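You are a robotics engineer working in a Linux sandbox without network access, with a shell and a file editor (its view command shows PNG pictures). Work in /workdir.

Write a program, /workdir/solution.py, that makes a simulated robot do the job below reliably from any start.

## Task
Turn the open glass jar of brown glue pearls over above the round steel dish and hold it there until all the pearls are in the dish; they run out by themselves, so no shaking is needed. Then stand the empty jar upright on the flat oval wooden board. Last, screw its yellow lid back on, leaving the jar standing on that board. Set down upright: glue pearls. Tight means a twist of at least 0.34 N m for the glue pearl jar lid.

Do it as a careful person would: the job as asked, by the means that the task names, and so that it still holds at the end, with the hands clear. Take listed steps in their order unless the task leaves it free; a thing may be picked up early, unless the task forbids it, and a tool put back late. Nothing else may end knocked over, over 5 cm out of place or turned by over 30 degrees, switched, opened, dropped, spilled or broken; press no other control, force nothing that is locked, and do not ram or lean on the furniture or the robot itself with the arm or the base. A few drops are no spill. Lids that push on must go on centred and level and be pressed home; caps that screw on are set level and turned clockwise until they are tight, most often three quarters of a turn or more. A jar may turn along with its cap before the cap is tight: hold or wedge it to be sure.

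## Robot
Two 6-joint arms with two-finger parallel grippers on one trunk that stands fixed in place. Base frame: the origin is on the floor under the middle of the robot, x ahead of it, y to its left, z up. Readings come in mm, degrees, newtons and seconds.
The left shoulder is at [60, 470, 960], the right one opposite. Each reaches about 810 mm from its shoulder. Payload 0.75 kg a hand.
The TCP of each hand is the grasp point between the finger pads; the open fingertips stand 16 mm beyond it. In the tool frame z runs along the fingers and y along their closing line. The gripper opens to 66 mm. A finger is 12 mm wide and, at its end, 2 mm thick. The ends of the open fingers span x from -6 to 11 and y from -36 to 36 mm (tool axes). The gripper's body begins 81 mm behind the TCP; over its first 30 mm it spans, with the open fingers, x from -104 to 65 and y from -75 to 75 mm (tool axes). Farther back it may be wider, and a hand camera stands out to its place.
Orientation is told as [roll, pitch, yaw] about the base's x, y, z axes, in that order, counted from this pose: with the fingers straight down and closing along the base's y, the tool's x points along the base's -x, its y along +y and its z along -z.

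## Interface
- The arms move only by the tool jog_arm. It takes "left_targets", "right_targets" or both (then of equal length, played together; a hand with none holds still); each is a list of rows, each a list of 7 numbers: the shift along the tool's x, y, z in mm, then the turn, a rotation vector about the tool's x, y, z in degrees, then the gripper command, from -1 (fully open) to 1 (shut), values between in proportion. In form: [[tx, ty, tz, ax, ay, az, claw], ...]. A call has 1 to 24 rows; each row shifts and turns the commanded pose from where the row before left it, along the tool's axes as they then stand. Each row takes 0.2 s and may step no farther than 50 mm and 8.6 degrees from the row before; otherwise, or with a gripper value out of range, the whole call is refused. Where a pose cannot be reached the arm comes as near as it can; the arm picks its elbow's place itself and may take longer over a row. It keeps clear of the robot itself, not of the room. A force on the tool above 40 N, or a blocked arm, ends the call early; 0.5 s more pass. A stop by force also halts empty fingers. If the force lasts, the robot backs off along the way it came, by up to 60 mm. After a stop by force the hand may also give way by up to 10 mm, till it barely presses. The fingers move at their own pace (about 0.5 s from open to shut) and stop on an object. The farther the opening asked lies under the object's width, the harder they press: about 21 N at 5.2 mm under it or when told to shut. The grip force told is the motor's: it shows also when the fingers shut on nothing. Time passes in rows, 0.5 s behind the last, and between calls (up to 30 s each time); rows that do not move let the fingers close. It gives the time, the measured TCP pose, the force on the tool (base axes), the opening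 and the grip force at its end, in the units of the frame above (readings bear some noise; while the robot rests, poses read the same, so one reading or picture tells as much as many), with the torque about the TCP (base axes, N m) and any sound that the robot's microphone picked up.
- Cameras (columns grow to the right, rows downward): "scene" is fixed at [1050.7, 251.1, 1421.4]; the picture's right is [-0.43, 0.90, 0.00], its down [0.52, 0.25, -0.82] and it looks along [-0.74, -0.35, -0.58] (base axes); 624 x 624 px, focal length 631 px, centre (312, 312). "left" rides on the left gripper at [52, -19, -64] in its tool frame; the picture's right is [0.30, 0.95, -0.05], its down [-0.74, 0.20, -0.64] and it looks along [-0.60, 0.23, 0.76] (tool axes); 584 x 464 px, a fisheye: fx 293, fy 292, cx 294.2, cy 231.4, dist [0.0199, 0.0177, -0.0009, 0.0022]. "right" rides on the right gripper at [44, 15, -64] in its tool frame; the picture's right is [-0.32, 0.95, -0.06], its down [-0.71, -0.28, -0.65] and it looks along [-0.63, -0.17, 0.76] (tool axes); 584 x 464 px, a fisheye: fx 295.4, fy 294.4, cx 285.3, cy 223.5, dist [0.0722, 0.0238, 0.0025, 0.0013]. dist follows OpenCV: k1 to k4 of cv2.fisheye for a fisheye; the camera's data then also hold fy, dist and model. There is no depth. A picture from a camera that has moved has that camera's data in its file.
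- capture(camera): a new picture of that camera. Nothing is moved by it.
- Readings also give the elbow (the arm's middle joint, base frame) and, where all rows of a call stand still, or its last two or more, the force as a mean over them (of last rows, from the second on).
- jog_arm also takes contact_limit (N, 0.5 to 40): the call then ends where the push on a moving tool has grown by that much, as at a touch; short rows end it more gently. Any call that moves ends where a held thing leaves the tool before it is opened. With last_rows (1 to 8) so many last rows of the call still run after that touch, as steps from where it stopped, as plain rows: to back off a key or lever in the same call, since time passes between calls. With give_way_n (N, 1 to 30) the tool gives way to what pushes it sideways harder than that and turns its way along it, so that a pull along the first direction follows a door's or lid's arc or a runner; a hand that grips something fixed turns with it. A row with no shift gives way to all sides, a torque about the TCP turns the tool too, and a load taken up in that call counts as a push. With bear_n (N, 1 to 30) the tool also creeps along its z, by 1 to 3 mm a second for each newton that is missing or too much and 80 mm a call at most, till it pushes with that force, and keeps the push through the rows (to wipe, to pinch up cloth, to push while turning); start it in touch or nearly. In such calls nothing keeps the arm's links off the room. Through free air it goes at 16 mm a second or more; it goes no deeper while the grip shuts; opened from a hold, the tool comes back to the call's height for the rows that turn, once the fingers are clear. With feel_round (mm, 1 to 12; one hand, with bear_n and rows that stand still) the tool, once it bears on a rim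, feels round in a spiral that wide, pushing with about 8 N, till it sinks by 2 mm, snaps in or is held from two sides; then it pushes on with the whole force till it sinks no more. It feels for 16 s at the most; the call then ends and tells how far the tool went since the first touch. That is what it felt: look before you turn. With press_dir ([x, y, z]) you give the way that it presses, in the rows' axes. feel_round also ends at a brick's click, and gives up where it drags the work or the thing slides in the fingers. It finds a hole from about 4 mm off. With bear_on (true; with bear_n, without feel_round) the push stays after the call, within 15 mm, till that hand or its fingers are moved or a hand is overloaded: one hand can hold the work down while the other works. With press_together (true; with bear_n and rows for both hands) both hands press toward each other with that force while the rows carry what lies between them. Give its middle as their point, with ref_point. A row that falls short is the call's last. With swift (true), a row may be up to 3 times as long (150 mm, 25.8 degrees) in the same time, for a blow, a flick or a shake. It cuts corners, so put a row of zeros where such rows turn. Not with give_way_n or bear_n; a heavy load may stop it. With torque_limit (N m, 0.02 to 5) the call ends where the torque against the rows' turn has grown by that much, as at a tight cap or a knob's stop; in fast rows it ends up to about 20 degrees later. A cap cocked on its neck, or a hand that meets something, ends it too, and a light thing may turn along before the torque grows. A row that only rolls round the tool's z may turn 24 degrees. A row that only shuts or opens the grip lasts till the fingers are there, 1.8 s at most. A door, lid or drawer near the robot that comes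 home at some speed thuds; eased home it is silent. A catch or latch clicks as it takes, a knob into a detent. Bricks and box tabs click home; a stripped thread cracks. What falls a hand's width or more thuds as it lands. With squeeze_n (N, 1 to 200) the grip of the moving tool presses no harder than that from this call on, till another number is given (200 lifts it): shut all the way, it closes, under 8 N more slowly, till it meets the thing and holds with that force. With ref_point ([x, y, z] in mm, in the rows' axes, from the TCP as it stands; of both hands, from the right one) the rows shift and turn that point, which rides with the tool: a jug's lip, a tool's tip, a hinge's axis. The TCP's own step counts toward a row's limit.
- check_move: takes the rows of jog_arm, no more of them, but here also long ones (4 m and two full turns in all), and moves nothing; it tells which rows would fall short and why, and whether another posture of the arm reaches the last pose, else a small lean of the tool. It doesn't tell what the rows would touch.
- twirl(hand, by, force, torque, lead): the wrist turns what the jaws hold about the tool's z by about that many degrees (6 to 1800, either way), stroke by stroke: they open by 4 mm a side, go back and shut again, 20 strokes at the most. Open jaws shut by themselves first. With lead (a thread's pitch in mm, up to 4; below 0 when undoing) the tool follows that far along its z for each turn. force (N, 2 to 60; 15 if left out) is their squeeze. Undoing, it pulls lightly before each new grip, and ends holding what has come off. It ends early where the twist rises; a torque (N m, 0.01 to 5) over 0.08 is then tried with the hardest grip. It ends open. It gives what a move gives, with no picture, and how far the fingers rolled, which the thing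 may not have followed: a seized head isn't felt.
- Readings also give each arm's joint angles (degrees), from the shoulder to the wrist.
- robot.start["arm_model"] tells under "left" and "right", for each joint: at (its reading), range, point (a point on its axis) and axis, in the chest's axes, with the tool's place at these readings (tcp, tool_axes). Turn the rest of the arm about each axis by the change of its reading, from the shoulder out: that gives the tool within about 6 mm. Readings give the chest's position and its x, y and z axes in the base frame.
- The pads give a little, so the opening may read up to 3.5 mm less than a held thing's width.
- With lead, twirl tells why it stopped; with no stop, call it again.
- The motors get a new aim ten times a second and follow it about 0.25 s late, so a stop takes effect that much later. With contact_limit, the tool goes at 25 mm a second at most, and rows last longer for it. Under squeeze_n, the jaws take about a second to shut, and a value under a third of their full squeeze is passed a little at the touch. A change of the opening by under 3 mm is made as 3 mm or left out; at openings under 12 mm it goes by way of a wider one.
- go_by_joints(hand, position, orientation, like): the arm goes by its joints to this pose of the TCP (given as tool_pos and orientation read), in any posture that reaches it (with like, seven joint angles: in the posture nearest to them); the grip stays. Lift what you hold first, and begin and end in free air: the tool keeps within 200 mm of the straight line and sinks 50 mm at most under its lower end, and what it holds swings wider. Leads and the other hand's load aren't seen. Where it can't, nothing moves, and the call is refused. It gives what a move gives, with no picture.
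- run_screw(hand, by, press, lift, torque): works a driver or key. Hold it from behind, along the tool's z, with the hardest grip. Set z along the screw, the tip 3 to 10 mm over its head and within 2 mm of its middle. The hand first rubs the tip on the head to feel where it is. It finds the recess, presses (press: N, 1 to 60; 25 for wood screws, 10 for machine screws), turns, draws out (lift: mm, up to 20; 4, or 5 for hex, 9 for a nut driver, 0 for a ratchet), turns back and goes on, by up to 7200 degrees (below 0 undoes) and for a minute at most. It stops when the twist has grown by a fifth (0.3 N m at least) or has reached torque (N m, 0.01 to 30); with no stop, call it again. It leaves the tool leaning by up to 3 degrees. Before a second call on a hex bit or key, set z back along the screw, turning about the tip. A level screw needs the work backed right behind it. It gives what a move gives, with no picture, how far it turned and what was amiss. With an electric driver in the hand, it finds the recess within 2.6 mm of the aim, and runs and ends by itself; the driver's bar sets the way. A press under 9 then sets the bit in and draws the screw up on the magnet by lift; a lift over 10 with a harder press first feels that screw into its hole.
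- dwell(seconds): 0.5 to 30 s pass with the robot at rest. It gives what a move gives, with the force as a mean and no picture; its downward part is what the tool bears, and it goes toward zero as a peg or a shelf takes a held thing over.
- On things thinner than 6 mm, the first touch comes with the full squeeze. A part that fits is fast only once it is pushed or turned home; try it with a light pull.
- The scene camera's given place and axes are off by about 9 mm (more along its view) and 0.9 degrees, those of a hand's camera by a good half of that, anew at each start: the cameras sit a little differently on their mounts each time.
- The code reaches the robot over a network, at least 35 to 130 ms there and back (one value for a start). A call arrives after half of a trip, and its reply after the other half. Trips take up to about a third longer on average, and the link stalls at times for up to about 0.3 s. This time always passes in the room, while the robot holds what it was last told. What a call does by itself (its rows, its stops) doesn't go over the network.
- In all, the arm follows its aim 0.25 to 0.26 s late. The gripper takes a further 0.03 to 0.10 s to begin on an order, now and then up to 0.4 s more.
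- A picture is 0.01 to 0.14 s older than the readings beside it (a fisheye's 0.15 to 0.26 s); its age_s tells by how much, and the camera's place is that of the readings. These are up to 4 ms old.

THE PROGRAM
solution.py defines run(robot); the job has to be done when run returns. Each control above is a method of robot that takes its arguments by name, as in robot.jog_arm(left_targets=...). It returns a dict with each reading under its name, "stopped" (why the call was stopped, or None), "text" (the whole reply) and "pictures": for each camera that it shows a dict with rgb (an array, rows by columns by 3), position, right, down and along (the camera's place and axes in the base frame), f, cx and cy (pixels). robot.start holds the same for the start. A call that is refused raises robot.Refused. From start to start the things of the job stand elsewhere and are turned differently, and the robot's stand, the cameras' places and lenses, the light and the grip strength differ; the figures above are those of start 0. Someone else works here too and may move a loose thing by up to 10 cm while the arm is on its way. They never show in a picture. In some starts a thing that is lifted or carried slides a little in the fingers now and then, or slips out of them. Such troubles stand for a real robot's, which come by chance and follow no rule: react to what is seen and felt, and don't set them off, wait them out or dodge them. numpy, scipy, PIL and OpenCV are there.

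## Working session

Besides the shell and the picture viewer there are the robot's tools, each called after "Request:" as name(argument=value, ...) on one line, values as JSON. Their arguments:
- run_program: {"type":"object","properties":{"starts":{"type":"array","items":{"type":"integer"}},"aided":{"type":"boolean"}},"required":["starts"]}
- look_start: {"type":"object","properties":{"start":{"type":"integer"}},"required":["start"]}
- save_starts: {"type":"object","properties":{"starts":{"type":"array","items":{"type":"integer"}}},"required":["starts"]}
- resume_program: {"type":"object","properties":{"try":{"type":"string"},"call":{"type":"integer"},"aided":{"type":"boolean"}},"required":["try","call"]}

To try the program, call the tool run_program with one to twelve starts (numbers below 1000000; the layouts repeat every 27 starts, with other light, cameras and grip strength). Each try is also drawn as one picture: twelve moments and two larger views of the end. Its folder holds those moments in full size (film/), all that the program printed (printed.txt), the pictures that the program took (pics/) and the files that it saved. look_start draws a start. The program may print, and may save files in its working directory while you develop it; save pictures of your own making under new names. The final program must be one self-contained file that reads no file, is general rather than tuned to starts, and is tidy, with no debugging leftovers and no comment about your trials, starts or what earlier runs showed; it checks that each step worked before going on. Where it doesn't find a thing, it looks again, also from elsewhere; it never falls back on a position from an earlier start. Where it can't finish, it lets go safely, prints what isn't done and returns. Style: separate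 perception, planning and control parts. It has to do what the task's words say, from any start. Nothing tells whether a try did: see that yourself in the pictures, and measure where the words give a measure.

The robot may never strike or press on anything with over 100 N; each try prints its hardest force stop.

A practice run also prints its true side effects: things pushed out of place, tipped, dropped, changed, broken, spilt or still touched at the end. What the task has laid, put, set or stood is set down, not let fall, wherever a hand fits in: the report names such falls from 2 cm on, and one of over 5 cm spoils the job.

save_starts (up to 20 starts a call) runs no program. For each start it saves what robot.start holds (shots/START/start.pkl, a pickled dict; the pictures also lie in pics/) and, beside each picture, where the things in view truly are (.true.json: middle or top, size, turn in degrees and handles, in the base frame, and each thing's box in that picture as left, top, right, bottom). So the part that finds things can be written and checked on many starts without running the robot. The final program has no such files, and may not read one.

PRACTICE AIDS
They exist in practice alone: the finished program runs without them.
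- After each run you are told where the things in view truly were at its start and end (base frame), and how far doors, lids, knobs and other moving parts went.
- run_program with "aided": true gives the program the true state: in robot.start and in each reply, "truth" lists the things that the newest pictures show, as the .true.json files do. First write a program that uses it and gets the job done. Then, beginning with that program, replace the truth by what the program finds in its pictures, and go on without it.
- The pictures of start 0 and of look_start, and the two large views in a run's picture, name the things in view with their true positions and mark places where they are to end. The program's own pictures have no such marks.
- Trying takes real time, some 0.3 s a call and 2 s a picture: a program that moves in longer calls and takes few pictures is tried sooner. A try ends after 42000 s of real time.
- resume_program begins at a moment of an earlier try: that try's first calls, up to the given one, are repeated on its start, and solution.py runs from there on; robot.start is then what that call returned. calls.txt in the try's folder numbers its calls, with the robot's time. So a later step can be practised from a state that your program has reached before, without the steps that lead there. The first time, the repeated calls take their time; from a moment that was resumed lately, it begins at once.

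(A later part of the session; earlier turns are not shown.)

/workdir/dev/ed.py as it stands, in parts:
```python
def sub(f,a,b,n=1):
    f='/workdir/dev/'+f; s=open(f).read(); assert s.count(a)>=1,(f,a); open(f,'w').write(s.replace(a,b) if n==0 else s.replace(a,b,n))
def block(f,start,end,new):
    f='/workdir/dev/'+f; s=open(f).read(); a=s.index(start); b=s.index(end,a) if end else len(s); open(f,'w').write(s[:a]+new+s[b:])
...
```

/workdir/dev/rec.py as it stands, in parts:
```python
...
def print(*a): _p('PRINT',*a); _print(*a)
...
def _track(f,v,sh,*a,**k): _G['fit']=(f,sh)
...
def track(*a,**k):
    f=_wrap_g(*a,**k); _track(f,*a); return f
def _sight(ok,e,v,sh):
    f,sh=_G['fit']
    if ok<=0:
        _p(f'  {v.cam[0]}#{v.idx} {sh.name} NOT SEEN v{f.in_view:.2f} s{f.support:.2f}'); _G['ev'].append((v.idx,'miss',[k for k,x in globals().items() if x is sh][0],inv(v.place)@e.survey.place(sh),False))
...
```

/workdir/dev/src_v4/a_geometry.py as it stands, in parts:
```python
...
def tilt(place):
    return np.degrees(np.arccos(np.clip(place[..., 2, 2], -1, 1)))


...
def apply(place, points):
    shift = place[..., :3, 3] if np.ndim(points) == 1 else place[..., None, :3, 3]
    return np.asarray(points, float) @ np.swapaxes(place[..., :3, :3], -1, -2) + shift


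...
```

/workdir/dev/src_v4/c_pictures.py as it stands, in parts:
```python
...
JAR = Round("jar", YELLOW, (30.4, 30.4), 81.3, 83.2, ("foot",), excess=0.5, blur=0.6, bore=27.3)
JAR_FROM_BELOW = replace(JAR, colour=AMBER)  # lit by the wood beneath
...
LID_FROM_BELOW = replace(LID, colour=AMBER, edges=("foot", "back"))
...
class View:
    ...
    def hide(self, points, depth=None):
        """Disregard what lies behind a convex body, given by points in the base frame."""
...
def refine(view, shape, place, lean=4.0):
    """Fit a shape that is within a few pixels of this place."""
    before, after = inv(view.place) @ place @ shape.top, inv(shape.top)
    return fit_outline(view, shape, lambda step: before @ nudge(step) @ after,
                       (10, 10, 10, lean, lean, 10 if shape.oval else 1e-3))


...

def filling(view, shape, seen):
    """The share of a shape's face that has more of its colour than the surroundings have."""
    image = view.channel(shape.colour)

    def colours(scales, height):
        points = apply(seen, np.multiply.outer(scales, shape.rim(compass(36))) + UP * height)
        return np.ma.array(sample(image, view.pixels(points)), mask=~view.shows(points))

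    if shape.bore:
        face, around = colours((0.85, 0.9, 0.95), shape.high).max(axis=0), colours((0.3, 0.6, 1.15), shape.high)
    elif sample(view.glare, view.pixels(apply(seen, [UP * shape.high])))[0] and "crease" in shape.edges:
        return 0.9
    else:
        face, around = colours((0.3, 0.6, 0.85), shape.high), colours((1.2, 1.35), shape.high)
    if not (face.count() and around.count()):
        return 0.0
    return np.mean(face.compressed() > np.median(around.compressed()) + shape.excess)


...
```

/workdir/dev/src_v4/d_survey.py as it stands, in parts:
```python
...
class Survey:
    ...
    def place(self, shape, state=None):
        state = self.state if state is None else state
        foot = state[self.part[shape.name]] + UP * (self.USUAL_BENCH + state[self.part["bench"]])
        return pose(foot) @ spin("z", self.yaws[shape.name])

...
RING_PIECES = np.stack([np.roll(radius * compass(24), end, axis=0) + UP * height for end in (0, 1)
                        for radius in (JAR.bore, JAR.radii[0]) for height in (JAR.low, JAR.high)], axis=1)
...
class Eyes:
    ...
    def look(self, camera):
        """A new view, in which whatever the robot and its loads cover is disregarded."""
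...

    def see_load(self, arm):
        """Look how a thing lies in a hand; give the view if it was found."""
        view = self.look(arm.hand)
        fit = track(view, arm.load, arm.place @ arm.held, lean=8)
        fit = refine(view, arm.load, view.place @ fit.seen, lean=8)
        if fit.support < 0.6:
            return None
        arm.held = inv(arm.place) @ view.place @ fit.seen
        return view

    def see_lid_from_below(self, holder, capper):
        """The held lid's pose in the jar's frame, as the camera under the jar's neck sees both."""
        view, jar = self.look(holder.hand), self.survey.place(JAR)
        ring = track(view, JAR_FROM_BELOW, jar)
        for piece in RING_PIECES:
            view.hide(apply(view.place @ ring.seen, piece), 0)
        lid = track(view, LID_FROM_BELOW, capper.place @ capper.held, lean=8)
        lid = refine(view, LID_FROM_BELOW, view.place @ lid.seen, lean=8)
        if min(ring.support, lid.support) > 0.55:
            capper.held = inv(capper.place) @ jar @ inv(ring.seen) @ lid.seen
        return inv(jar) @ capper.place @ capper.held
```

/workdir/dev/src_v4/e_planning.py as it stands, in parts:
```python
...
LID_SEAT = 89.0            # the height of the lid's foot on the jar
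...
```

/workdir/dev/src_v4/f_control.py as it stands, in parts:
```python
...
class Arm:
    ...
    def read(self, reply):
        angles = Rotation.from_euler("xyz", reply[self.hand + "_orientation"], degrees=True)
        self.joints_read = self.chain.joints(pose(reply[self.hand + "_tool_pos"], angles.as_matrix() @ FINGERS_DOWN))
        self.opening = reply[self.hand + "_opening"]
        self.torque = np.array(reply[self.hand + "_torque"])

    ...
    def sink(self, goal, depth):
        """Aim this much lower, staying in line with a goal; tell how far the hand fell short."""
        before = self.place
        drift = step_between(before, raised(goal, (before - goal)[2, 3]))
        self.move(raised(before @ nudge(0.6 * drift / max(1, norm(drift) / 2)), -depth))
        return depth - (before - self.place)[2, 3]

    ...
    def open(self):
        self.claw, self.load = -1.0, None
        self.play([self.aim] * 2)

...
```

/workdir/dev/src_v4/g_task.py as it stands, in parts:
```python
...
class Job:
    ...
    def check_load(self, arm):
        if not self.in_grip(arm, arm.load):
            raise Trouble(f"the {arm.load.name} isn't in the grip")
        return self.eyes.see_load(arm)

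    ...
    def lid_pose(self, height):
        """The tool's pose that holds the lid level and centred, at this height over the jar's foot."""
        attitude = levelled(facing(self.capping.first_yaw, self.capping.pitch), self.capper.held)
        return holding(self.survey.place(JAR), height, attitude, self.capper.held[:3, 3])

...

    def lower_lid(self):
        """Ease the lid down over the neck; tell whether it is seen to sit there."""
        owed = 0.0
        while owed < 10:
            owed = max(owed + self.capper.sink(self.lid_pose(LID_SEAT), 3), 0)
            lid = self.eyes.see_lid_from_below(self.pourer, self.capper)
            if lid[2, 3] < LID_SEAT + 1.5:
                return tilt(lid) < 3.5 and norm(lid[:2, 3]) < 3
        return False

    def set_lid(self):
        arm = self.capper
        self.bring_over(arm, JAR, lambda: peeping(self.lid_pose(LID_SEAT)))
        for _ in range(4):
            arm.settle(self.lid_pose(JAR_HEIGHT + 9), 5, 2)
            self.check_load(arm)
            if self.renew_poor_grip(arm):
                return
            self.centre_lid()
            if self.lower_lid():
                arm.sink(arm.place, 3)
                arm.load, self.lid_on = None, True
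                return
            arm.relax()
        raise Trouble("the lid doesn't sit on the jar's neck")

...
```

```bash
cd /workdir/runs; ls | tail -15; for r in 037_start51 037_start54; do echo $r; awk '/===== set_lid/{f=1} /===== screw/{f=0} f' $r/dbg.txt | grep -E "below|relax|=====" | cut -c1-150; done
```

```text
036_start47
036_start48
036_start49
037_start45
037_start50
037_start51
037_start52
037_start53
037_start54
037_start55
037_start56
037_start57
037_start58
037_start59
037_start60
037_start51
[106] ===== set_lid
[115]   r#42 below s0.93 [  1.4   0.5 105.9] tilt 0.7 true [  1.    0.  106.5] 1 F [1.5, -2.2, 6.7]
[125]   r#43 below s0.96 [ 0.8  1.8 99.5] tilt 1.3 true [ 1.   2.  99.5] 1 F [3.0, -3.9, -0.7]
[128]   r#44 below s0.95 [ -0.6  -0.7 101.4] tilt 0.3 true [ -1.    0.  101.5] 1 F [12.4, -14.8, -3.3]
[131]   r#45 below s0.96 [  0.    0.1 100.5] tilt 0.8 true [  0.    0.  100.5] 2 F [5.9, -6.3, 1.3]
[133]   r#46 below s0.89 [  0.6   0.5 101. ] tilt 1.3 true [  1.    0.  101.5] 2 F [4.2, -2.8, 4.8]
[135]   r#47 below s0.94 [-0.4 -0.1 99.4] tilt 0.5 true [-1.   0.  99.5] 2 F [-4.8, 7.7, 2.2]
[137]   r#48 below s0.94 [-0.2 -0.9 97.3] tilt 1.6 true [ 0.  -1.  97.5] 1 F [-15.6, 18.5, -1.5]
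[139]   r#49 below s0.95 [-0.  -1.  97.8] tilt 0.6 true [ 0.  -1.  97.5] 1 F [5.2, -10.9, 14.2]
[141]   r#50 below s0.96 [-0.1 -1.1 97.6] tilt 0.5 true [ 0.  -1.  97.5] 1 F [-1.3, -2.8, 12.5]
[142] relax l t175  [496.8  38.  929.8] F [ 1  0 -2] w [59.0, 65.5] jar[495, 39, 864]y-45t0 lid[495, 38, 921]y-34t0
[145]   r#52 below s0.93 [  1.5  -0.9 108.3] tilt 0.6 true [  2.   -2.  108.5] 1 F [0.1, -1.2, -8.2]
[147]   r#53 below s0.93 [  0.   -0.  100.7] tilt 1.7 true [ 0.   0.  99.5] 1 F [17.3, -21.6, 0.4]
[157]   r#54 below s0.92 [  0.3   0.2 100.1] tilt 0.4 true [  2.    0.  100.5] 1 F [2.4, -3.5, -2.2]
[159]   r#55 below s0.94 [ 1.5  0.4 98.7] tilt 0.9 true [ 2.   0.  98.5] 1 F [14.6, -18.3, 2.8]
[161]   r#56 below s0.96 [ 1.3  0.4 97.6] tilt 1.5 true [ 2.   0.  98.5] 1 F [6.5, -9.9, 9.9]
[163]   r#57 below s0.96 [ 1.3  0.4 97.9] tilt 0.5 true [ 2.   1.  98.5] 2 F [12.2, -16.0, 7.9]
[165]   r#58 below s0.92 [ 1.4  0.4 97.9] tilt 0.5 true [ 2.   1.  98.5] 2 F [-1.0, 3.9, 9.8]
[167]   r#59 below s0.96 [ 1.1  0.6 97.4] tilt 0.6 true [ 2.   1.  97.5] 1 F [-3.8, 7.9, 8.0]
[168] relax l t194  [498.   39.1 928.5] F [-4  6 -2] w [59.0, 65.5] jar[495, 38, 864]y-45t0 lid[496, 39, 920]y-33t1
[173]   r#61 below s0.95 [  0.2   1.5 107.2] tilt 1.5 true [  1.    2.  107.5] 1 F [5.0, -7.1, 1.2]
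[183]   r#62 below s0.94 [  0.6   0.5 101.1] tilt 2.1 true [  1.    1.  100.5] 1 F [5.3, -7.7, 3.3]
[193]   r#63 below s0.98 [ -0.3   1.1 100.9] tilt 1.3 true [  1.    2.  101.5] 1 F [-1.6, 2.4, -2.9]
[196]   r#64 below s0.95 [ -0.3  -0.2 101.6] tilt 0.6 true [  1.    0.  102.5] 1 F [-12.7, 16.8, -2.8]
[198]   r#65 below s0.93 [  0.6  -0.7 103.1] tilt 0.5 true [  1.    0.  103.5] 1 F [-5.9, 5.9, 3.0]
[200]   r#66 below s0.96 [ 0.9 -0.1 98. ] tilt 0.9 true [ 1.   1.  97.5] 1 F [1.4, -4.3, 6.9]
[202]   r#67 below s0.94 [ 1.2  0.2 97.4] tilt 1.3 true [ 2.   1.  97.5] 1 F [9.8, -14.6, 10.0]
[204]   r#68 below s0.94 [ 1.   0.4 96.8] tilt 2.0 true [ 2.   1.  97.5] 1 F [11.7, -13.4, 10.2]
[206]   r#69 below s0.96 [ 1.   0.2 97.1] tilt 1.4 true [ 2.   1.  97.5] 1 F [15.1, -16.1, 5.4]
[208]   r#70 below s0.93 [ 1.1  0.3 98. ] tilt 1.1 true [ 2.   1.  98.5] 1 F [15.3, -15.3, 6.4]
[209] relax l t224  [497.4  38.9 929.1] F [-6  8 -2] w [59.0, 65.5] jar[495, 38, 864]y-45t0 lid[496, 39, 921]y-33t1
[216]   r#72 below s0.95 [  0.    0.2 106.7] tilt 1.6 true [  1.    0.  107.5] 1 F [10.9, -12.0, -2.9]
[226]   r#73 below s0.91 [ -0.1   0.1 100.3] tilt 0.5 true [  1.    1.  100.5] 1 F [-2.4, 2.5, 3.7]
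[228]   r#74 below s0.96 [-0.2 -0.1 99.1] tilt 1.7 true [ 1.   0.  99.5] 1 F [-1.6, -0.7, 4.5]
[230]   r#75 below s0.93 [ 0.  -0.4 96.3] tilt 0.8 true [ 1.   0.  96.5] 1 F [-3.6, 6.7, 3.6]
[232]   r#76 below s0.96 [-0.9 -0.7 92.8] tilt 0.9 true [ 0.   0.  91.5] 1 F [-0.4, -2.0, 5.9]
[234]   r#77 below s0.96 [-0.2 -0.7 88.7] tilt 0.2 true [ 0.   0.  89.5] 0 F [0.8, -2.9, 9.0]
037_start54
[109] ===== set_lid
[120]   r#48 below s0.93 [ -0.2   0.1 109.9] tilt 1.2 true [  0.    0.  110.5] 2 F [5.7, -5.4, -6.7]
[123]   r#49 below s0.95 [-0.4 -0.7 98.8] tilt 1.6 true [ 0.  -1.  99.5] 1 F [-20.1, 19.8, -3.3]
[127]   r#50 below s0.96 [  0.9   0.4 102. ] tilt 0.9 true [  1.    0.  102.5] 1 F [1.6, 0.3, -9.1]
[133]   r#51 below s0.91 [-0.3 -0.6 99.7] tilt 1.2 true [  0.   -1.  100.5] 1 F [-2.1, 2.7, -1.3]
[135]   r#52 below s0.93 [-0.5 -1.7 98.6] tilt 0.7 true [ 0.  -1.  98.5] 1 F [12.0, -12.5, 3.9]
[137]   r#53 below s0.91 [ 0.  -1.8 98. ] tilt 1.1 true [ 0.  -2.  98.5] 1 F [17.8, -19.1, 4.9]
[139]   r#54 below s0.89 [ 0.4 -1.  97.9] tilt 0.9 true [ 0.   0.  95.5] 1 F [-12.0, 12.4, -1.4]
[141]   r#55 below s0.96 [-1.  -1.  91.1] tilt 3.8 true [ 0.   0.  90.5] 0 F [-18.4, 17.9, -2.7]
[143]   r#56 below s0.94 [-0.7 -0.8 89.3] tilt 3.6 true [ 0.   0.  89.5] 0 F [-14.4, 11.5, 2.6]
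[144] relax l t181  [565.   39.6 927.6] F [-5  5 -3] w [59.5, 65.5] jar[562, 42, 875]y-38t0 lid[562, 42, 923]y-76t0
[147]   r#58 below s0.91 [ -0.2  -0.8 108. ] tilt 1.1 true [  1.    1.  107.5] 3 F [-23.0, 18.7, -4.6]
[157]   r#59 below s0.91 [  0.2   0.7 102.5] tilt 0.5 true [  1.    2.  101.5] 1 F [-11.3, 11.9, -3.5]
[159]   r#60 below s0.93 [  0.8  -0.  102.5] tilt 1.5 true [  2.    0.  102.5] 1 F [23.0, -21.3, 2.4]
[161]   r#61 below s0.91 [  0.3  -0.3 100.5] tilt 0.3 true [ 1.   1.  99.5] 2 F [-11.9, 10.2, -2.6]
[163]   r#62 below s0.89 [ 0.8  0.5 98.3] tilt 1.4 true [ 2.   2.  97.5] 2 F [23.5, -23.0, 3.9]
[165]   r#63 below s0.91 [-0.6  0.8 98.3] tilt 1.2 true [ 1.   2.  97.5] 2 F [-21.3, 20.0, -3.0]
[167]   r#64 below s0.75 [ 1.9  4.7 94.3] tilt 5.4 true [ 1.   1.  92.5] 3 F [-22.6, 19.9, -4.4]
[169]   r#65 below s0.71 [ 1.7  3.8 92.2] tilt 3.5 true [ 1.   0.  90.5] 3 F [6.1, -6.6, 9.9]
[171]   r#66 below s0.66 [ 1.2  3.3 92.5] tilt 3.1 true [ 1.   0.  91.5] 4 F [-24.7, 21.7, -2.0]
[172] relax l t202  [566.6  39.  931.1] F [-12  12  -7] w [59.5, 65.5] jar[562, 42, 875]y-38t0 lid[563, 42, 926]y-76t4
[175]   r#68 below s0.92 [ -2.5  -3.9 105.2] tilt 6.7 true [ -1.   -3.  104.5] 7 F [-0.4, 0.0, -8.6]
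[185]   r#69 below s0.91 [ 0.1 -0.5 99.8] tilt 1.3 true [ 2.  -1.  99.5] 2 F [4.3, -4.4, 4.2]
[187]   r#70 below s0.85 [ 0.6 -1.1 98. ] tilt 1.5 true [ 1.  -1.  97.5] 1 F [24.4, -23.1, 4.2]
[189]   r#71 below s0.89 [ 1.3 -0.8 97.1] tilt 2.2 true [ 2.  -1.  97.5] 2 F [18.0, -19.9, 9.6]
[191]   r#72 below s0.89 [ 1.6 -0.1 97.5] tilt 2.2 true [ 2.   0.  97.5] 1 F [23.1, -21.2, 5.1]
[193]   r#73 below s0.93 [ 0.3  0.1 98.3] tilt 2.9 true [ 1.   0.  97.5] 0 F [21.6, -21.2, 5.8]
[194] relax l t219  [566.1  39.6 936.3] F [ 20 -20   6] w [59.5, 65.5] jar[562, 42, 875]y-38t0 lid[563, 42, 931]y-76t0
[198]   r#75 below s0.88 [ -0.2  -0.8 106.7] tilt 1.4 true [  1.   -1.  106.5] 3 F [-22.3, 21.3, -3.9]
[207]   r#76 below s0.93 [ 1.2 -0.2 99.7] tilt 3.5 true [ 2.  -1.  99.5] 2 F [5.0, -3.7, 7.2]
[216]   r#77 below s0.87 [ -0.3  -0.7 101.2] tilt 1.1 true [  0.    0.  101.5] 1 F [-7.6, 7.2, -1.3]
[218]   r#78 below s0.94 [ 0.9  0.  98.7] tilt 3.3 true [ 2.   0.  98.5] 1 F [21.9, -21.8, 2.8]
[220]   r#79 below s0.91 [ 0.8  0.6 97.6] tilt 0.4 true [ 1.   0.  98.5] 0 F [-3.1, 2.0, 3.4]
[222]   r#80 below s0.94 [-0.1  0.8 94.1] tilt 1.0 true [ 0.   1.  92.5] 1 F [-15.7, 13.3, -1.3]
[224]   r#81 below s0.94 [-1.  -0.9 89.3] tilt 3.3 true [ 0.   0.  89.5] 0 F [20.9, -20.6, 2.6]
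```

```bash
cd /workdir/dev; cat x/resume.py; cat ed.py; python3 - <<'E'
import glob,re
for d in sorted(glob.glob('/workdir/runs/03[1-7]_*'),key=lambda d:int(d.split('start')[1])%27):
    t=open(d+'/dbg.txt').read()
    n=t.count(' below '); m=re.findall(r'capping pitch (\d+)',t)
    seg=t[t.find('===== set_lid'):t.find('===== screw')]
    print(int(d.split('start')[1])%27,d.split('/')[-1],n,seg.count('] relax'),m[-1:] ,end=' ; ')
E
```

```text
_init=Job.__init__
def _i(s,r): _init(s,r); s.emptied=r.start['t']>0
Job.__init__=_i
def sub(f,a,b,n=1):
    f='/workdir/dev/'+f; s=open(f).read(); assert s.count(a)>=1,(f,a); open(f,'w').write(s.replace(a,b) if n==0 else s.replace(a,b,n))
def block(f,start,end,new):
    f='/workdir/dev/'+f; s=open(f).read(); a=s.index(start); b=s.index(end,a) if end else len(s); open(f,'w').write(s[:a]+new+s[b:])
A,B,C,D,E,F,G=['src/'+n+'.py' for n in 'a_geometry b_robot c_pictures d_survey e_planning f_control g_task'.split()]
0 035_start0 0 0 [] ; 0 031_start0 7 0 ['50'] ; 0 037_start54 31 3 ['55'] ; 0 034_start0 11 0 ['50'] ; 0 032_start27 8 0 ['50'] ; 1 037_start55 6 0 ['75'] ; 1 033_start28 7 0 ['75'] ; 2 033_start29 8 0 ['90'] ; 2 031_start2 5 0 ['90'] ; 2 037_start56 8 0 ['90'] ; 3 033_start30 7 0 ['70'] ; 3 037_start57 10 0 ['70'] ; 3 035_start3 0 0 [] ; 3 034_start3 7 0 ['70'] ; 3 031_start3 8 1 ['70'] ; 4 037_start58 6 0 ['90'] ; 4 033_start31 6 0 ['90'] ; 5 033_start32 6 0 ['90'] ; 5 037_start59 6 0 ['90'] ; 6 033_start33 0 0 [] ; 6 031_start6 8 0 ['90'] ; 6 037_start60 6 0 ['90'] ; 7 033_start34 11 0 ['70'] ; 7 035_start7 0 0 [] ; 7 031_start7 8 0 ['70'] ; 7 034_start7 6 0 ['70'] ; 8 033_start35 10 0 ['60'] ; 9 033_start36 6 0 ['90'] ; 9 031_start9 6 0 ['90'] ; 10 035_start10 0 0 [] ; 10 031_start10 7 0 ['65'] ; 10 033_start37 7 0 ['65']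 ; 10 034_start10 5 0 ['65'] ; 11 036_start38 5 0 ['75'] ; 12 031_start12 8 0 ['65'] ; 12 036_start39 11 0 ['65'] ; 12 034_start12 8 0 ['65'] ; 13 036_start40 19 1 ['65'] ; 13 031_start13 6 0 ['65'] ; 14 036_start41 6 0 ['90'] ; 14 032_start14 6 0 ['80'] ; 14 031_start14 0 0 [] ; 15 036_start42 8 0 ['90'] ; 15 031_start15 6 0 ['90'] ; 16 035_start16 0 0 [] ; 16 036_start43 7 0 ['90'] ; 16 031_start16 19 1 ['90'] ; 16 034_start16 13 1 ['90'] ; 17 036_start44 9 0 ['90'] ; 17 032_start17 6 0 ['90'] ; 18 032_start18 17 1 ['90'] ; 18 036_start45 0 0 [] ; 18 037_start45 8 0 ['90'] ; 19 036_start46 9 0 ['80'] ; 19 032_start19 10 0 ['80'] ; 20 036_start47 8 0 ['70'] ; 20 032_start20 6 0 ['70'] ; 21 032_start21 19 1 ['60'] ; 21 036_start48 10 0 ['65'] ; 21 034_start21 0 0 [] ; 22 032_start22 0 0 [] ; 22 033_start22 6 0 ['90'] ; 22 036_start49 6 0 ['90'] ; 23 033_start23 7 0 ['70'] ; 23 037_start50 6 0 ['70'] ; 23 032_start23 8 0 ['65'] ; 24 032_start24 8 0 ['60'] ; 24 037_start51 33 3 ['60'] ; 25 034_start25 8 0 ['90'] ; 25 037_start52 6 0 ['90'] ; 25 035_start25 0 0 [] ; 25 032_start25 7 0 ['90'] ; 26 032_start26 9 0 ['90'] ; 26 037_start53 15 1 ['90'] ; 
```

```bash
cd /workdir/runs; for r in 036_start40 031_start16 032_start18 032_start21 037_start53 031_start3; do echo $r; awk '/===== set_lid/{f=1} /===== screw/{f=0} f' $r/dbg.txt | grep -E "below|relax|=====" | awk '/relax/{print "relax"; exit} {print}' | cut -c8-150 | tail -7; done
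```

```text
036_start40
 r#45 below s0.91 [ 1.3 -0.6 98.1] tilt 0.7 true [ 2.   0.  98.5] 2 F [17.3, -19.2, 1.4]
 r#46 below s0.98 [ 1.9 -0.  98.1] tilt 0.4 true [ 2.   1.  98.5] 2 F [17.8, -19.1, 2.4]
 r#47 below s0.96 [ 1.6  0.1 98.2] tilt 0.4 true [ 2.   1.  98.5] 2 F [10.5, -11.3, 6.4]
 r#48 below s0.94 [ 1.6 -0.1 97.4] tilt 2.6 true [ 2.   1.  97.5] 2 F [-1.2, 1.4, 7.8]
 r#49 below s0.87 [ 1.6 -0.1 96. ] tilt 4.0 true [ 2.   0.  96.5] 4 F [8.6, -7.4, 11.2]
 r#50 below s0.91 [ 1.6 -0.1 96. ] tilt 4.1 true [ 2.   1.  96.5] 4 F [13.9, -12.8, 7.0]

031_start16
 r#47 below s0.86 [ 0.3  0.5 97.2] tilt 1.7 true [ 1.   1.  96.5] 3 F [7.1, -8.4, 13.8]
 r#48 below s0.93 [ 0.3  0.4 96. ] tilt 4.4 true [ 1.   1.  96.5] 4 F [1.7, 1.1, 10.9]
 r#49 below s0.93 [ 0.3  0.1 95.8] tilt 5.1 true [ 1.   1.  96.5] 4 F [3.8, -1.4, 14.9]
 r#50 below s0.95 [ 0.4 -0.2 94.9] tilt 7.0 true [ 1.   1.  94.5] 8 F [2.5, 0.8, 14.6]
 r#51 below s0.96 [-0.1 -0.8 91.4] tilt 7.1 true [ 0.   0.  91.5] 4 F [-3.9, 5.7, 10.2]
 r#52 below s0.98 [-0.1 -0.9 90.5] tilt 4.6 true [ 0.   0.  90.5] 3 F [2.2, -1.8, 15.7]

032_start18
 r#43 below s0.94 [ 1.4  0.1 99.2] tilt 0.9 true [ 1.   1.  98.5] 3 F [15.9, -15.8, 2.3]
 r#44 below s0.94 [-0.7 -1.  96.9] tilt 0.1 true [ 0.   1.  95.5] 3 F [-2.1, 2.2, 3.7]
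 r#45 below s0.92 [-0.6 -0.2 93.4] tilt 0.6 true [-1.   1.  92.5] 3 F [1.4, -4.1, 6.3]
 r#46 below s0.96 [ 0.  -0.7 91.4] tilt 1.0 true [ 0.   0.  90.5] 2 F [0.0, 0.1, 6.6]
 r#47 below s0.96 [-0.  -1.  91.2] tilt 0.7 true [ 0.   0.  90.5] 2 F [-10.0, 11.1, 2.1]
 r#48 below s0.94 [ 0.1 -0.7 91.3] tilt 0.7 true [ 0.   0.  90.5] 2 F [-11.4, 12.1, 3.3]

032_start21
 l#52 below s0.90 [ 0.3 -0.2 93.2] tilt 0.8 true [ 0.  -1.  93.5] 1 F [0.5, -0.2, 4.9]
 l#53 below s0.90 [-0.   0.7 92.2] tilt 0.8 true [ 0.   0.  92.5] 0 F [3.7, 0.5, 5.5]
 l#54 below s0.90 [ 0.5  0.3 90.8] tilt 1.0 true [ 0.   0.  89.5] 0 F [-1.1, -1.5, 5.9]
 l#55 below s0.76 [ 3.6 -7.7 92.2] tilt 4.2 true [ 0.   0.  89.5] 0 F [9.6, 5.6, 13.4]
 l#56 below s0.75 [ 3.5 -7.2 92.6] tilt 5.6 true [ 0.   0.  89.5] 0 F [11.5, 6.7, 14.0]
 l#57 below s0.80 [ 3.6 -7.6 92.4] tilt 5.0 true [ 0.   0.  89.5] 0 F [13.5, 6.9, 11.7]

037_start53
 r#42 below s0.89 [ 0.  -1.4 99. ] tilt 0.3 true [-1.  -1.  97.5] 1 F [13.4, -19.1, 1.9]
 r#43 below s0.84 [-0.4 -1.8 97.5] tilt 0.5 true [-1.  -2.  97.5] 0 F [11.5, -18.0, 3.5]
 r#44 below s0.88 [-0.2 -1.7 97.5] tilt 0.8 true [-1.  -2.  97.5] 2 F [6.0, -11.0, 13.7]
 r#45 below s0.93 [-0.5 -1.4 95.2] tilt 8.4 true [-1.   0.  92.5] 8 F [1.1, -3.5, 6.4]
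 r#46 below s0.92 [ 0.1  0.2 91.5] tilt 5.7 true [-1.   0.  90.5] 4 F [3.8, -7.2, 10.3]
 r#47 below s0.92 [-0.3  2.  90.4] tilt 5.4 true [ 0.   0.  90.5] 2 F [0.5, -2.3, 11.7]

031_start3
==== set_lid
==== put_back
```

```bash
cd /workdir/dev; cat vw.py; python3 vw.py 3 1 032_21:54 032_21:55 032_21:57 037_54:56 037_54:64 037_54:66
```

```text
from lib import *
# cols scale run:idx,idx
ims=[];lab=[]; sc=float(sys.argv[2])
for a in sys.argv[3:]:
    run,ix=a.split(':'); V,_=loadviews(run)
    for t in ix.split(','):
      for j in (range(int(t.split('-')[0]),int(t.split('-')[1])+1) if '-' in t else [int(t)]):
        v=V[j]; im=overlay(v,[(globals()[e[2]],e[3]) for e in v.ev],1); cs,_=cv2.findContours(np.uint8(v.depth>5000),cv2.RETR_LIST,cv2.CHAIN_APPROX_SIMPLE); cv2.drawContours(im,cs,-1,(0,160,0),1)
        if v.cam=='scene': im=cv2.resize(im,(584,584))[60:524]
        ims.append(cv2.resize(im,None,fx=sc,fy=sc,interpolation=cv2.INTER_AREA)); lab.append(f'{run} {v.cam[0]}#{j}')
cv2.imwrite('../tmp/m.jpg',montage(ims,int(sys.argv[1]),None,lab))
```

View /workdir/tmp/m.jpg

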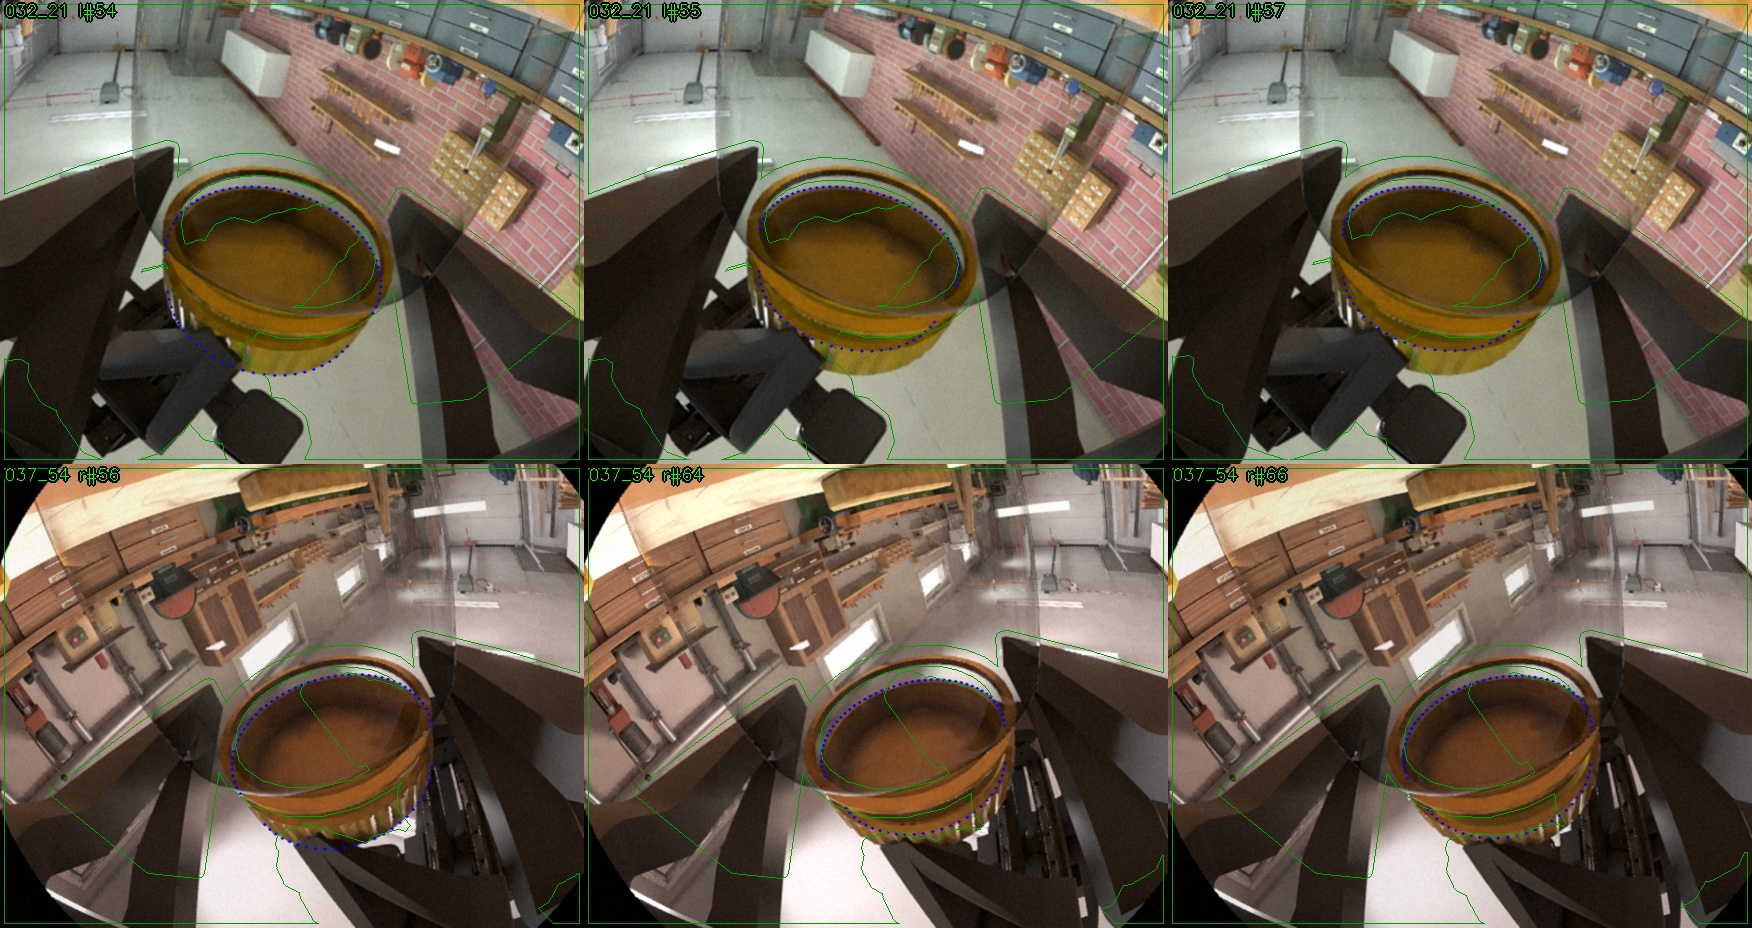

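```bash
cd /workdir/dev; cat > /tmp/e.py <<'E'
from ed import *
sub(C,'''def filling(view, shape, seen):''','''def track_held(view, shape, place):
    """The fit of a shape that may have slid or leant in the fingers since it was at this place."""
    starts = view.place @ track(view, shape, place, lean=8).seen, place
    return max((refine(view, shape, start, lean=8) for start in starts), key=lambda fit: fit.support)


def filling(view, shape, seen):''')
block(D,'    def see_load','' ,'''    def see_load(self, arm):
        """Look how a thing lies in a hand."""
        view = self.look(arm.hand)
        fit = track_held(view, arm.load, arm.place @ arm.held)
        if fit.support > 0.6:
            arm.held = inv(arm.place) @ view.place @ fit.seen
        return fit.support > 0.6

    def see_lid_from_below(self, holder, capper):
        """The held lid's pose in the jar's frame, as the camera under the jar's neck sees both."""
        view, jar = self.look(holder.hand), self.survey.place(JAR)
        ring = track(view, JAR_FROM_BELOW, jar)
        view.place = jar @ inv(ring.seen)
        for piece in RING_PIECES:
            view.hide(apply(jar, piece), 0)
        lid = track_held(view, LID_FROM_BELOW, capper.place @ capper.held)
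        if min(ring.support, lid.support) > 0.55:
            capper.held = inv(capper.place) @ view.place @ lid.seen
        return inv(jar) @ capper.place @ capper.held


''')
block(G,'    def lower_lid','    def set_lid','''    def lower_lid(self):
        """Ease the lid over the neck, sliding it along the rim if it catches; tell if it sits."""
        owed = 0.0
        for _ in range(14):
            owed = max(owed + self.capper.sink(self.lid_pose(LID_SEAT), 3 if owed < 4 else 0.6), 0)
            lid = self.eyes.see_lid_from_below(self.pourer, self.capper)
            if lid[2, 3] < LID_SEAT + 1.5 and tilt(lid) < 4.5 and norm(lid[:2, 3]) < 3:
                return True
        return False

''')
sub(G,'''        return self.eyes.see_load(arm)''','''        self.eyes.see_load(arm)''')
sub('rec.py','''def _sight(''','''_wrap_h=track_held
def track_held(*a,**k):
    f=_wrap_h(*a,**k); _track(f,*a); return f
def _sight(''')
E
PYTHONPATH=. python3 /tmp/e.py; grep -n "check_load" src/g_task.py | grep -v "^\S*\s*self.check_load"; sh mk.sh; cat lib.py | head -50
```

```text
110:    def check_load(self, arm):
import glob
from geo import json,pickle,sys,load,loadlog,captures,allthings,short,draw,toolR,IDX
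from montage import montage
for f in sorted(glob.glob('/workdir/dev/src/*.py')): exec(compile(open(f).read(),f,'exec'))
SH={'jar':JAR,'lid':LID,'dish':DISH,'board':BOARD}
def tpose(o): return pose([*o['centre'][:2],o['foot_top_z'][0]],turn(UP*o['yaw']))
def toolT(r,h): return pose(r[h+'_tool_pos'],toolR(r[h+'_orientation']))
def overlay(view,items,sc=1,crop=None):
    im=cv2.resize(view.picture['rgb'][...,::-1],None,fx=sc,fy=sc,interpolation=cv2.INTER_CUBIC)
    for shape,seen in items:
        _,px,n,_=view.trace(shape,seen)
        for u in px:
            if np.abs(u).max()<5000: cv2.circle(im,tuple(np.round(((u+.5)*sc-.5)*16).astype(int).tolist()),14,(255,0,0),-1,cv2.LINE_AA,4)
    if crop:
        c=np.clip((px.mean(0)*sc).astype(int),0,im.shape[1::-1]); im=np.pad(im,((crop,crop),(crop,crop),(0,0)))[c[1]:c[1]+2*crop,c[0]:c[0]+2*crop]
    return im
def loadviews(run):
    d=glob.glob(f'/workdir/runs/{run}*')[0] if '_' not in run else f'/workdir/runs/{run.replace("_","_start")}'
    V,ev=pickle.load(open(d+'/views.pkl','rb')); files=sorted(f for f in glob.glob(d+'/pics/*.png') if '/000_' not in f); out=[]
    assert len(files)==len(V),(len(files),len(V))
    class Lazy:
        def __len__(s): return len(V)
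        def __getitem__(s,i):
            cam,call,p,place,op=V[i]; v=View(dict(p,rgb=cv2.imread(files[i])[...,::-1])); v.place=place; v.depth=cv2.imdecode(op,-1).astype(np.float32); v.cam=cam; v.call=call; v.ev=[e for e in ev if e[0]==i]; return v
    return Lazy(),ev
```

Request:
run_program(starts=[51,54,40,21,16,18,53,78,81,62,66,67], aided=true)

```text
start 51: the program ran to its end; ended at 291 s after 243 calls; force stops 0; side effects: none; picture: runs/038_start51/film.png
truly, at the start (base frame, mm): glue pearl jar middle [352.0, -158.0, 842.0], turned -37.0 degrees; screw dish middle [596.0, -208.0, 811.0], turned 96.0 degrees; oval beech plaque middle [494.0, 28.0, 804.0], turned -85.0 degrees; glue pearl jar lid middle [471.0, 182.0, 800.0], turned -28.0 degrees
truly, at the end (base frame, mm): glue pearl jar middle [497.0, 40.0, 864.0], turned -59.0 degrees; screw dish middle [596.0, -208.0, 811.0], turned 96.0 degrees; oval beech plaque middle [494.0, 28.0, 804.0], turned -85.0 degrees; glue pearl jar lid middle [497.0, 40.0, 909.0], turned 47.0 degrees; crepe rubber cleaning stick middle [653.0, 248.0, 810.0], turned 111.0 degrees

start 54: the program ran to its end; ended at 302 s after 244 calls; force stops 0; side effects: none; picture: runs/038_start54/film.png
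truly, at the start (base frame, mm): glue pearl jar middle [410.0, -47.0, 853.0], turned -23.0 degrees; screw dish middle [639.0, -199.0, 822.0], turned 100.0 degrees; oval beech plaque middle [561.0, 28.0, 815.0], turned 80.0 degrees; glue pearl jar lid middle [525.0, 217.0, 811.0], turned -51.0 degrees
truly, at the end (base frame, mm): glue pearl jar middle [562.0, 41.0, 875.0], turned -49.0 degrees; screw dish middle [639.0, -199.0, 822.0], turned 100.0 degrees; oval beech plaque middle [562.0, 28.0, 815.0], turned 80.0 degrees; glue pearl jar lid middle [562.0, 41.0, 920.0], turned 3.0 degrees

start 40: the program ran to its end; ended at 270 s after 205 calls; force stops 0; side effects: none; picture: runs/038_start40/film.png
truly, at the start (base frame, mm): glue pearl jar middle [444.0, -268.0, 852.0], turned 38.0 degrees; screw dish middle [652.0, -251.0, 821.0], turned 41.0 degrees; oval beech plaque middle [508.0, 71.0, 814.0], turned 113.0 degrees; glue pearl jar lid middle [498.0, 219.0, 810.0], turned 15.0 degrees
truly, at the end (base frame, mm): glue pearl jar middle [510.0, 78.0, 874.0], turned 52.0 degrees; screw dish middle [652.0, -251.0, 821.0], turned 41.0 degrees; oval beech plaque middle [509.0, 71.0, 814.0], turned 113.0 degrees; glue pearl jar lid middle [510.0, 78.0, 919.0], turned 123.0 degrees; crepe rubber cleaning stick middle [645.0, 150.0, 820.0], turned 137.0 degrees

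start 21: the program ran to its end; ended at 312 s after 262 calls; force stops 0; side effects: none; picture: runs/038_start21/film.png
truly, at the start (base frame, mm): glue pearl jar middle [462.0, 72.0, 851.0], turned 98.0 degrees; screw dish middle [527.0, 208.0, 820.0], turned 13.0 degrees; oval beech plaque middle [563.0, -93.0, 813.0], turned 31.0 degrees; turner wax stick middle [373.0, 85.0, 812.0], turned -108.0 degrees; crepe rubber cleaning stick middle [389.0, -223.0, 820.0], turned -51.0 degrees; glue pearl jar lid middle [555.0, -289.0, 810.0], turned -174.0 degrees
truly, at the end (base frame, mm): glue pearl jar middle [546.0, -101.0, 873.0], turned 98.0 degrees; screw dish middle [527.0, 208.0, 820.0], turned 13.0 degrees; oval beech plaque middle [563.0, -93.0, 813.0], turned 31.0 degrees; crepe rubber cleaning stick middle [389.0, -223.0, 820.0], turned -51.0 degrees; glue pearl jar lid middle [546.0, -101.0, 918.0], turned -59.0 degrees; turner wax stick middle [373.0, 85.0, 812.0], turned -108.0 degrees

start 16: the program ran to its end; ended at 261 s after 223 calls; force stops 0; side effects: none; picture: runs/038_start16/film.png
truly, at the start (base frame, mm): glue pearl jar middle [339.0, -21.0, 844.0], turned 86.0 degrees; screw dish middle [309.0, -176.0, 813.0], turned -34.0 degrees; oval beech plaque middle [350.0, 95.0, 806.0], turned 10.0 degrees; glue pearl jar lid middle [400.0, 207.0, 802.0], turned 5.0 degrees; turner wax stick middle [508.0, -5.0, 805.0], turned 29.0 degrees
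truly, at the end (base frame, mm): glue pearl jar middle [351.0, 95.0, 866.0], turned 75.0 degrees; screw dish middle [309.0, -176.0, 813.0], turned -34.0 degrees; oval beech plaque middle [350.0, 95.0, 806.0], turned 10.0 degrees; glue pearl jar lid middle [351.0, 95.0, 911.0], turned 22.0 degrees; crepe rubber cleaning stick middle [548.0, 341.0, 812.0], turned 33.0 degrees; turner wax stick middle [508.0, -5.0, 805.0], turned 29.0 degrees

start 18: the program ran to its end; ended at 675 s after 358 calls; force stops 0; side effects: pearl jar tipped; something was spilt; picture: runs/038_start18/film.png
truly, at the start (base frame, mm): glue pearl jar middle [426.0, -84.0, 841.0], turned -100.0 degrees; screw dish middle [530.0, -266.0, 810.0], turned -48.0 degrees; oval beech plaque middle [378.0, 85.0, 803.0], turned -169.0 degrees; glue pearl jar lid middle [426.0, 228.0, 799.0], turned -59.0 degrees; turner wax stick middle [540.0, -129.0, 802.0], turned 90.0 degrees; crepe rubber cleaning stick middle [531.0, 215.0, 809.0], turned 79.0 degrees
truly, at the end (base frame, mm): glue pearl jar middle [487.0, -159.0, 828.0], turned -157.0 degrees; screw dish middle [542.0, -296.0, 810.0], turned -49.0 degrees; oval beech plaque middle [378.0, 85.0, 803.0], turned -169.0 degrees; glue pearl jar lid middle [426.0, 228.0, 799.0], turned -59.0 degrees; crepe rubber cleaning stick middle [531.0, 215.0, 809.0], turned 79.0 degrees; turner wax stick middle [542.0, -128.0, 802.0], turned 91.0 degrees
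Trouble: stopped in row 10 (right hand): the held thing left the tool; the commanded pose is now the measured one
Trouble: not found: jar
Trouble: not found: jar
Trouble: not found: jar
Trouble: not found: jar
Trouble: not found: jar
Trouble: not found: jar
Trouble: not found: jar
Trouble: not found: jar
Trouble: not found: jar
Trouble: not found: jar
Trouble: not found: jar
Not done: pearls in the dish, jar on the board, lid screwed tight, last check

start 53: the program ran to its end; ended at 267 s after 226 calls; force stops 0; side effects: none; picture: runs/038_start53/film.png
truly, at the start (base frame, mm): glue pearl jar middle [272.0, -76.0, 849.0], turned -16.0 degrees; screw dish middle [521.0, -302.0, 818.0], turned 89.0 degrees; oval beech plaque middle [348.0, 67.0, 811.0], turned 140.0 degrees; glue pearl jar lid middle [461.0, 181.0, 807.0], turned 46.0 degrees; turner wax stick middle [565.0, -41.0, 810.0], turned 93.0 degrees; crepe rubber cleaning stick middle [583.0, 180.0, 817.0], turned 122.0 degrees
truly, at the end (base frame, mm): glue pearl jar middle [352.0, 66.0, 871.0], turned -35.0 degrees; screw dish middle [521.0, -302.0, 818.0], turned 89.0 degrees; oval beech plaque middle [349.0, 66.0, 811.0], turned 140.0 degrees; glue pearl jar lid middle [352.0, 66.0, 916.0], turned -148.0 degrees; crepe rubber cleaning stick middle [583.0, 180.0, 817.0], turned 122.0 degrees; turner wax stick middle [565.0, -41.0, 810.0], turned 93.0 degrees

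start 78: the program ran to its end; ended at 294 s after 230 calls; force stops 0; side effects: none; picture: runs/038_start78/film.png
truly, at the start (base frame, mm): glue pearl jar middle [352.0, -158.0, 842.0], turned -37.0 degrees; screw dish middle [596.0, -208.0, 811.0], turned 96.0 degrees; oval beech plaque middle [494.0, 28.0, 804.0], turned -85.0 degrees; glue pearl jar lid middle [471.0, 182.0, 800.0], turned -28.0 degrees
truly, at the end (base frame, mm): glue pearl jar middle [492.0, 40.0, 864.0], turned -55.0 degrees; screw dish middle [596.0, -208.0, 811.0], turned 96.0 degrees; oval beech plaque middle [495.0, 28.0, 804.0], turned -85.0 degrees; glue pearl jar lid middle [492.0, 40.0, 909.0], turned 57.0 degrees; crepe rubber cleaning stick middle [653.0, 248.0, 810.0], turned 111.0 degrees

start 81: the program ran to its end; ended at 281 s after 227 calls; force stops 0; side effects: none; picture: runs/038_start81/film.png
truly, at the start (base frame, mm): glue pearl jar middle [410.0, -47.0, 853.0], turned -23.0 degrees; screw dish middle [639.0, -199.0, 822.0], turned 100.0 degrees; oval beech plaque middle [561.0, 28.0, 815.0], turned 80.0 degrees; glue pearl jar lid middle [525.0, 217.0, 811.0], turned -51.0 degrees
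truly, at the end (base frame, mm): glue pearl jar middle [566.0, 43.0, 875.0], turned -51.0 degrees; screw dish middle [639.0, -199.0, 822.0], turned 100.0 degrees; oval beech plaque middle [562.0, 28.0, 815.0], turned 80.0 degrees; glue pearl jar lid middle [566.0, 43.0, 920.0], turned 1.0 degrees

start 62: the program ran to its end; ended at 309 s after 277 calls; force stops 0; side effects: none; picture: runs/038_start62/film.png
truly, at the start (base frame, mm): glue pearl jar middle [386.0, -62.0, 849.0], turned 111.0 degrees; screw dish middle [488.0, -310.0, 818.0], turned 51.0 degrees; oval beech plaque middle [515.0, 49.0, 811.0], turned -41.0 degrees; glue pearl jar lid middle [479.0, 196.0, 807.0], turned 40.0 degrees; turner wax stick middle [597.0, -103.0, 810.0], turned 128.0 degrees
truly, at the end (base frame, mm): glue pearl jar middle [506.0, 59.0, 871.0], turned 90.0 degrees; screw dish middle [488.0, -310.0, 818.0], turned 51.0 degrees; oval beech plaque middle [515.0, 48.0, 811.0], turned -41.0 degrees; glue pearl jar lid middle [506.0, 59.0, 916.0], turned 125.0 degrees; turner wax stick middle [597.0, -103.0, 810.0], turned 128.0 degrees; crepe rubber cleaning stick middle [639.0, 137.0, 817.0], turned 105.0 degrees

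start 66: the program ran to its end; ended at 309 s after 275 calls; force stops 0; side effects: none; picture: runs/038_start66/film.png
truly, at the start (base frame, mm): glue pearl jar middle [475.0, 152.0, 851.0], turned 170.0 degrees; screw dish middle [348.0, 175.0, 820.0], turned 161.0 degrees; oval beech plaque middle [467.0, -22.0, 813.0], turned 144.0 degrees; turner wax stick middle [361.0, -15.0, 812.0], turned -72.0 degrees; crepe rubber cleaning stick middle [370.0, -306.0, 819.0], turned -80.0 degrees; glue pearl jar lid middle [518.0, -237.0, 809.0], turned -132.0 degrees
truly, at the end (base frame, mm): glue pearl jar middle [466.0, -22.0, 873.0], turned 155.0 degrees; screw dish middle [348.0, 175.0, 820.0], turned 161.0 degrees; oval beech plaque middle [468.0, -22.0, 813.0], turned 144.0 degrees; crepe rubber cleaning stick middle [370.0, -306.0, 819.0], turned -80.0 degrees; glue pearl jar lid middle [466.0, -22.0, 918.0], turned -18.0 degrees; turner wax stick middle [361.0, -15.0, 812.0], turned -72.0 degrees

start 67: the program ran to its end; ended at 292 s after 231 calls; force stops 0; side effects: none; picture: runs/038_start67/film.png
truly, at the start (base frame, mm): glue pearl jar middle [444.0, -268.0, 852.0], turned 38.0 degrees; screw dish middle [652.0, -251.0, 821.0], turned 41.0 degrees; oval beech plaque middle [508.0, 71.0, 814.0], turned 113.0 degrees; glue pearl jar lid middle [498.0, 219.0, 810.0], turned 15.0 degrees
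truly, at the end (base frame, mm): glue pearl jar middle [507.0, 78.0, 874.0], turned 42.0 degrees; screw dish middle [652.0, -251.0, 821.0], turned 41.0 degrees; oval beech plaque middle [509.0, 71.0, 814.0], turned 113.0 degrees; glue pearl jar lid middle [507.0, 78.0, 919.0], turned 122.0 degrees; crepe rubber cleaning stick middle [645.0, 150.0, 820.0], turned 137.0 degrees
```

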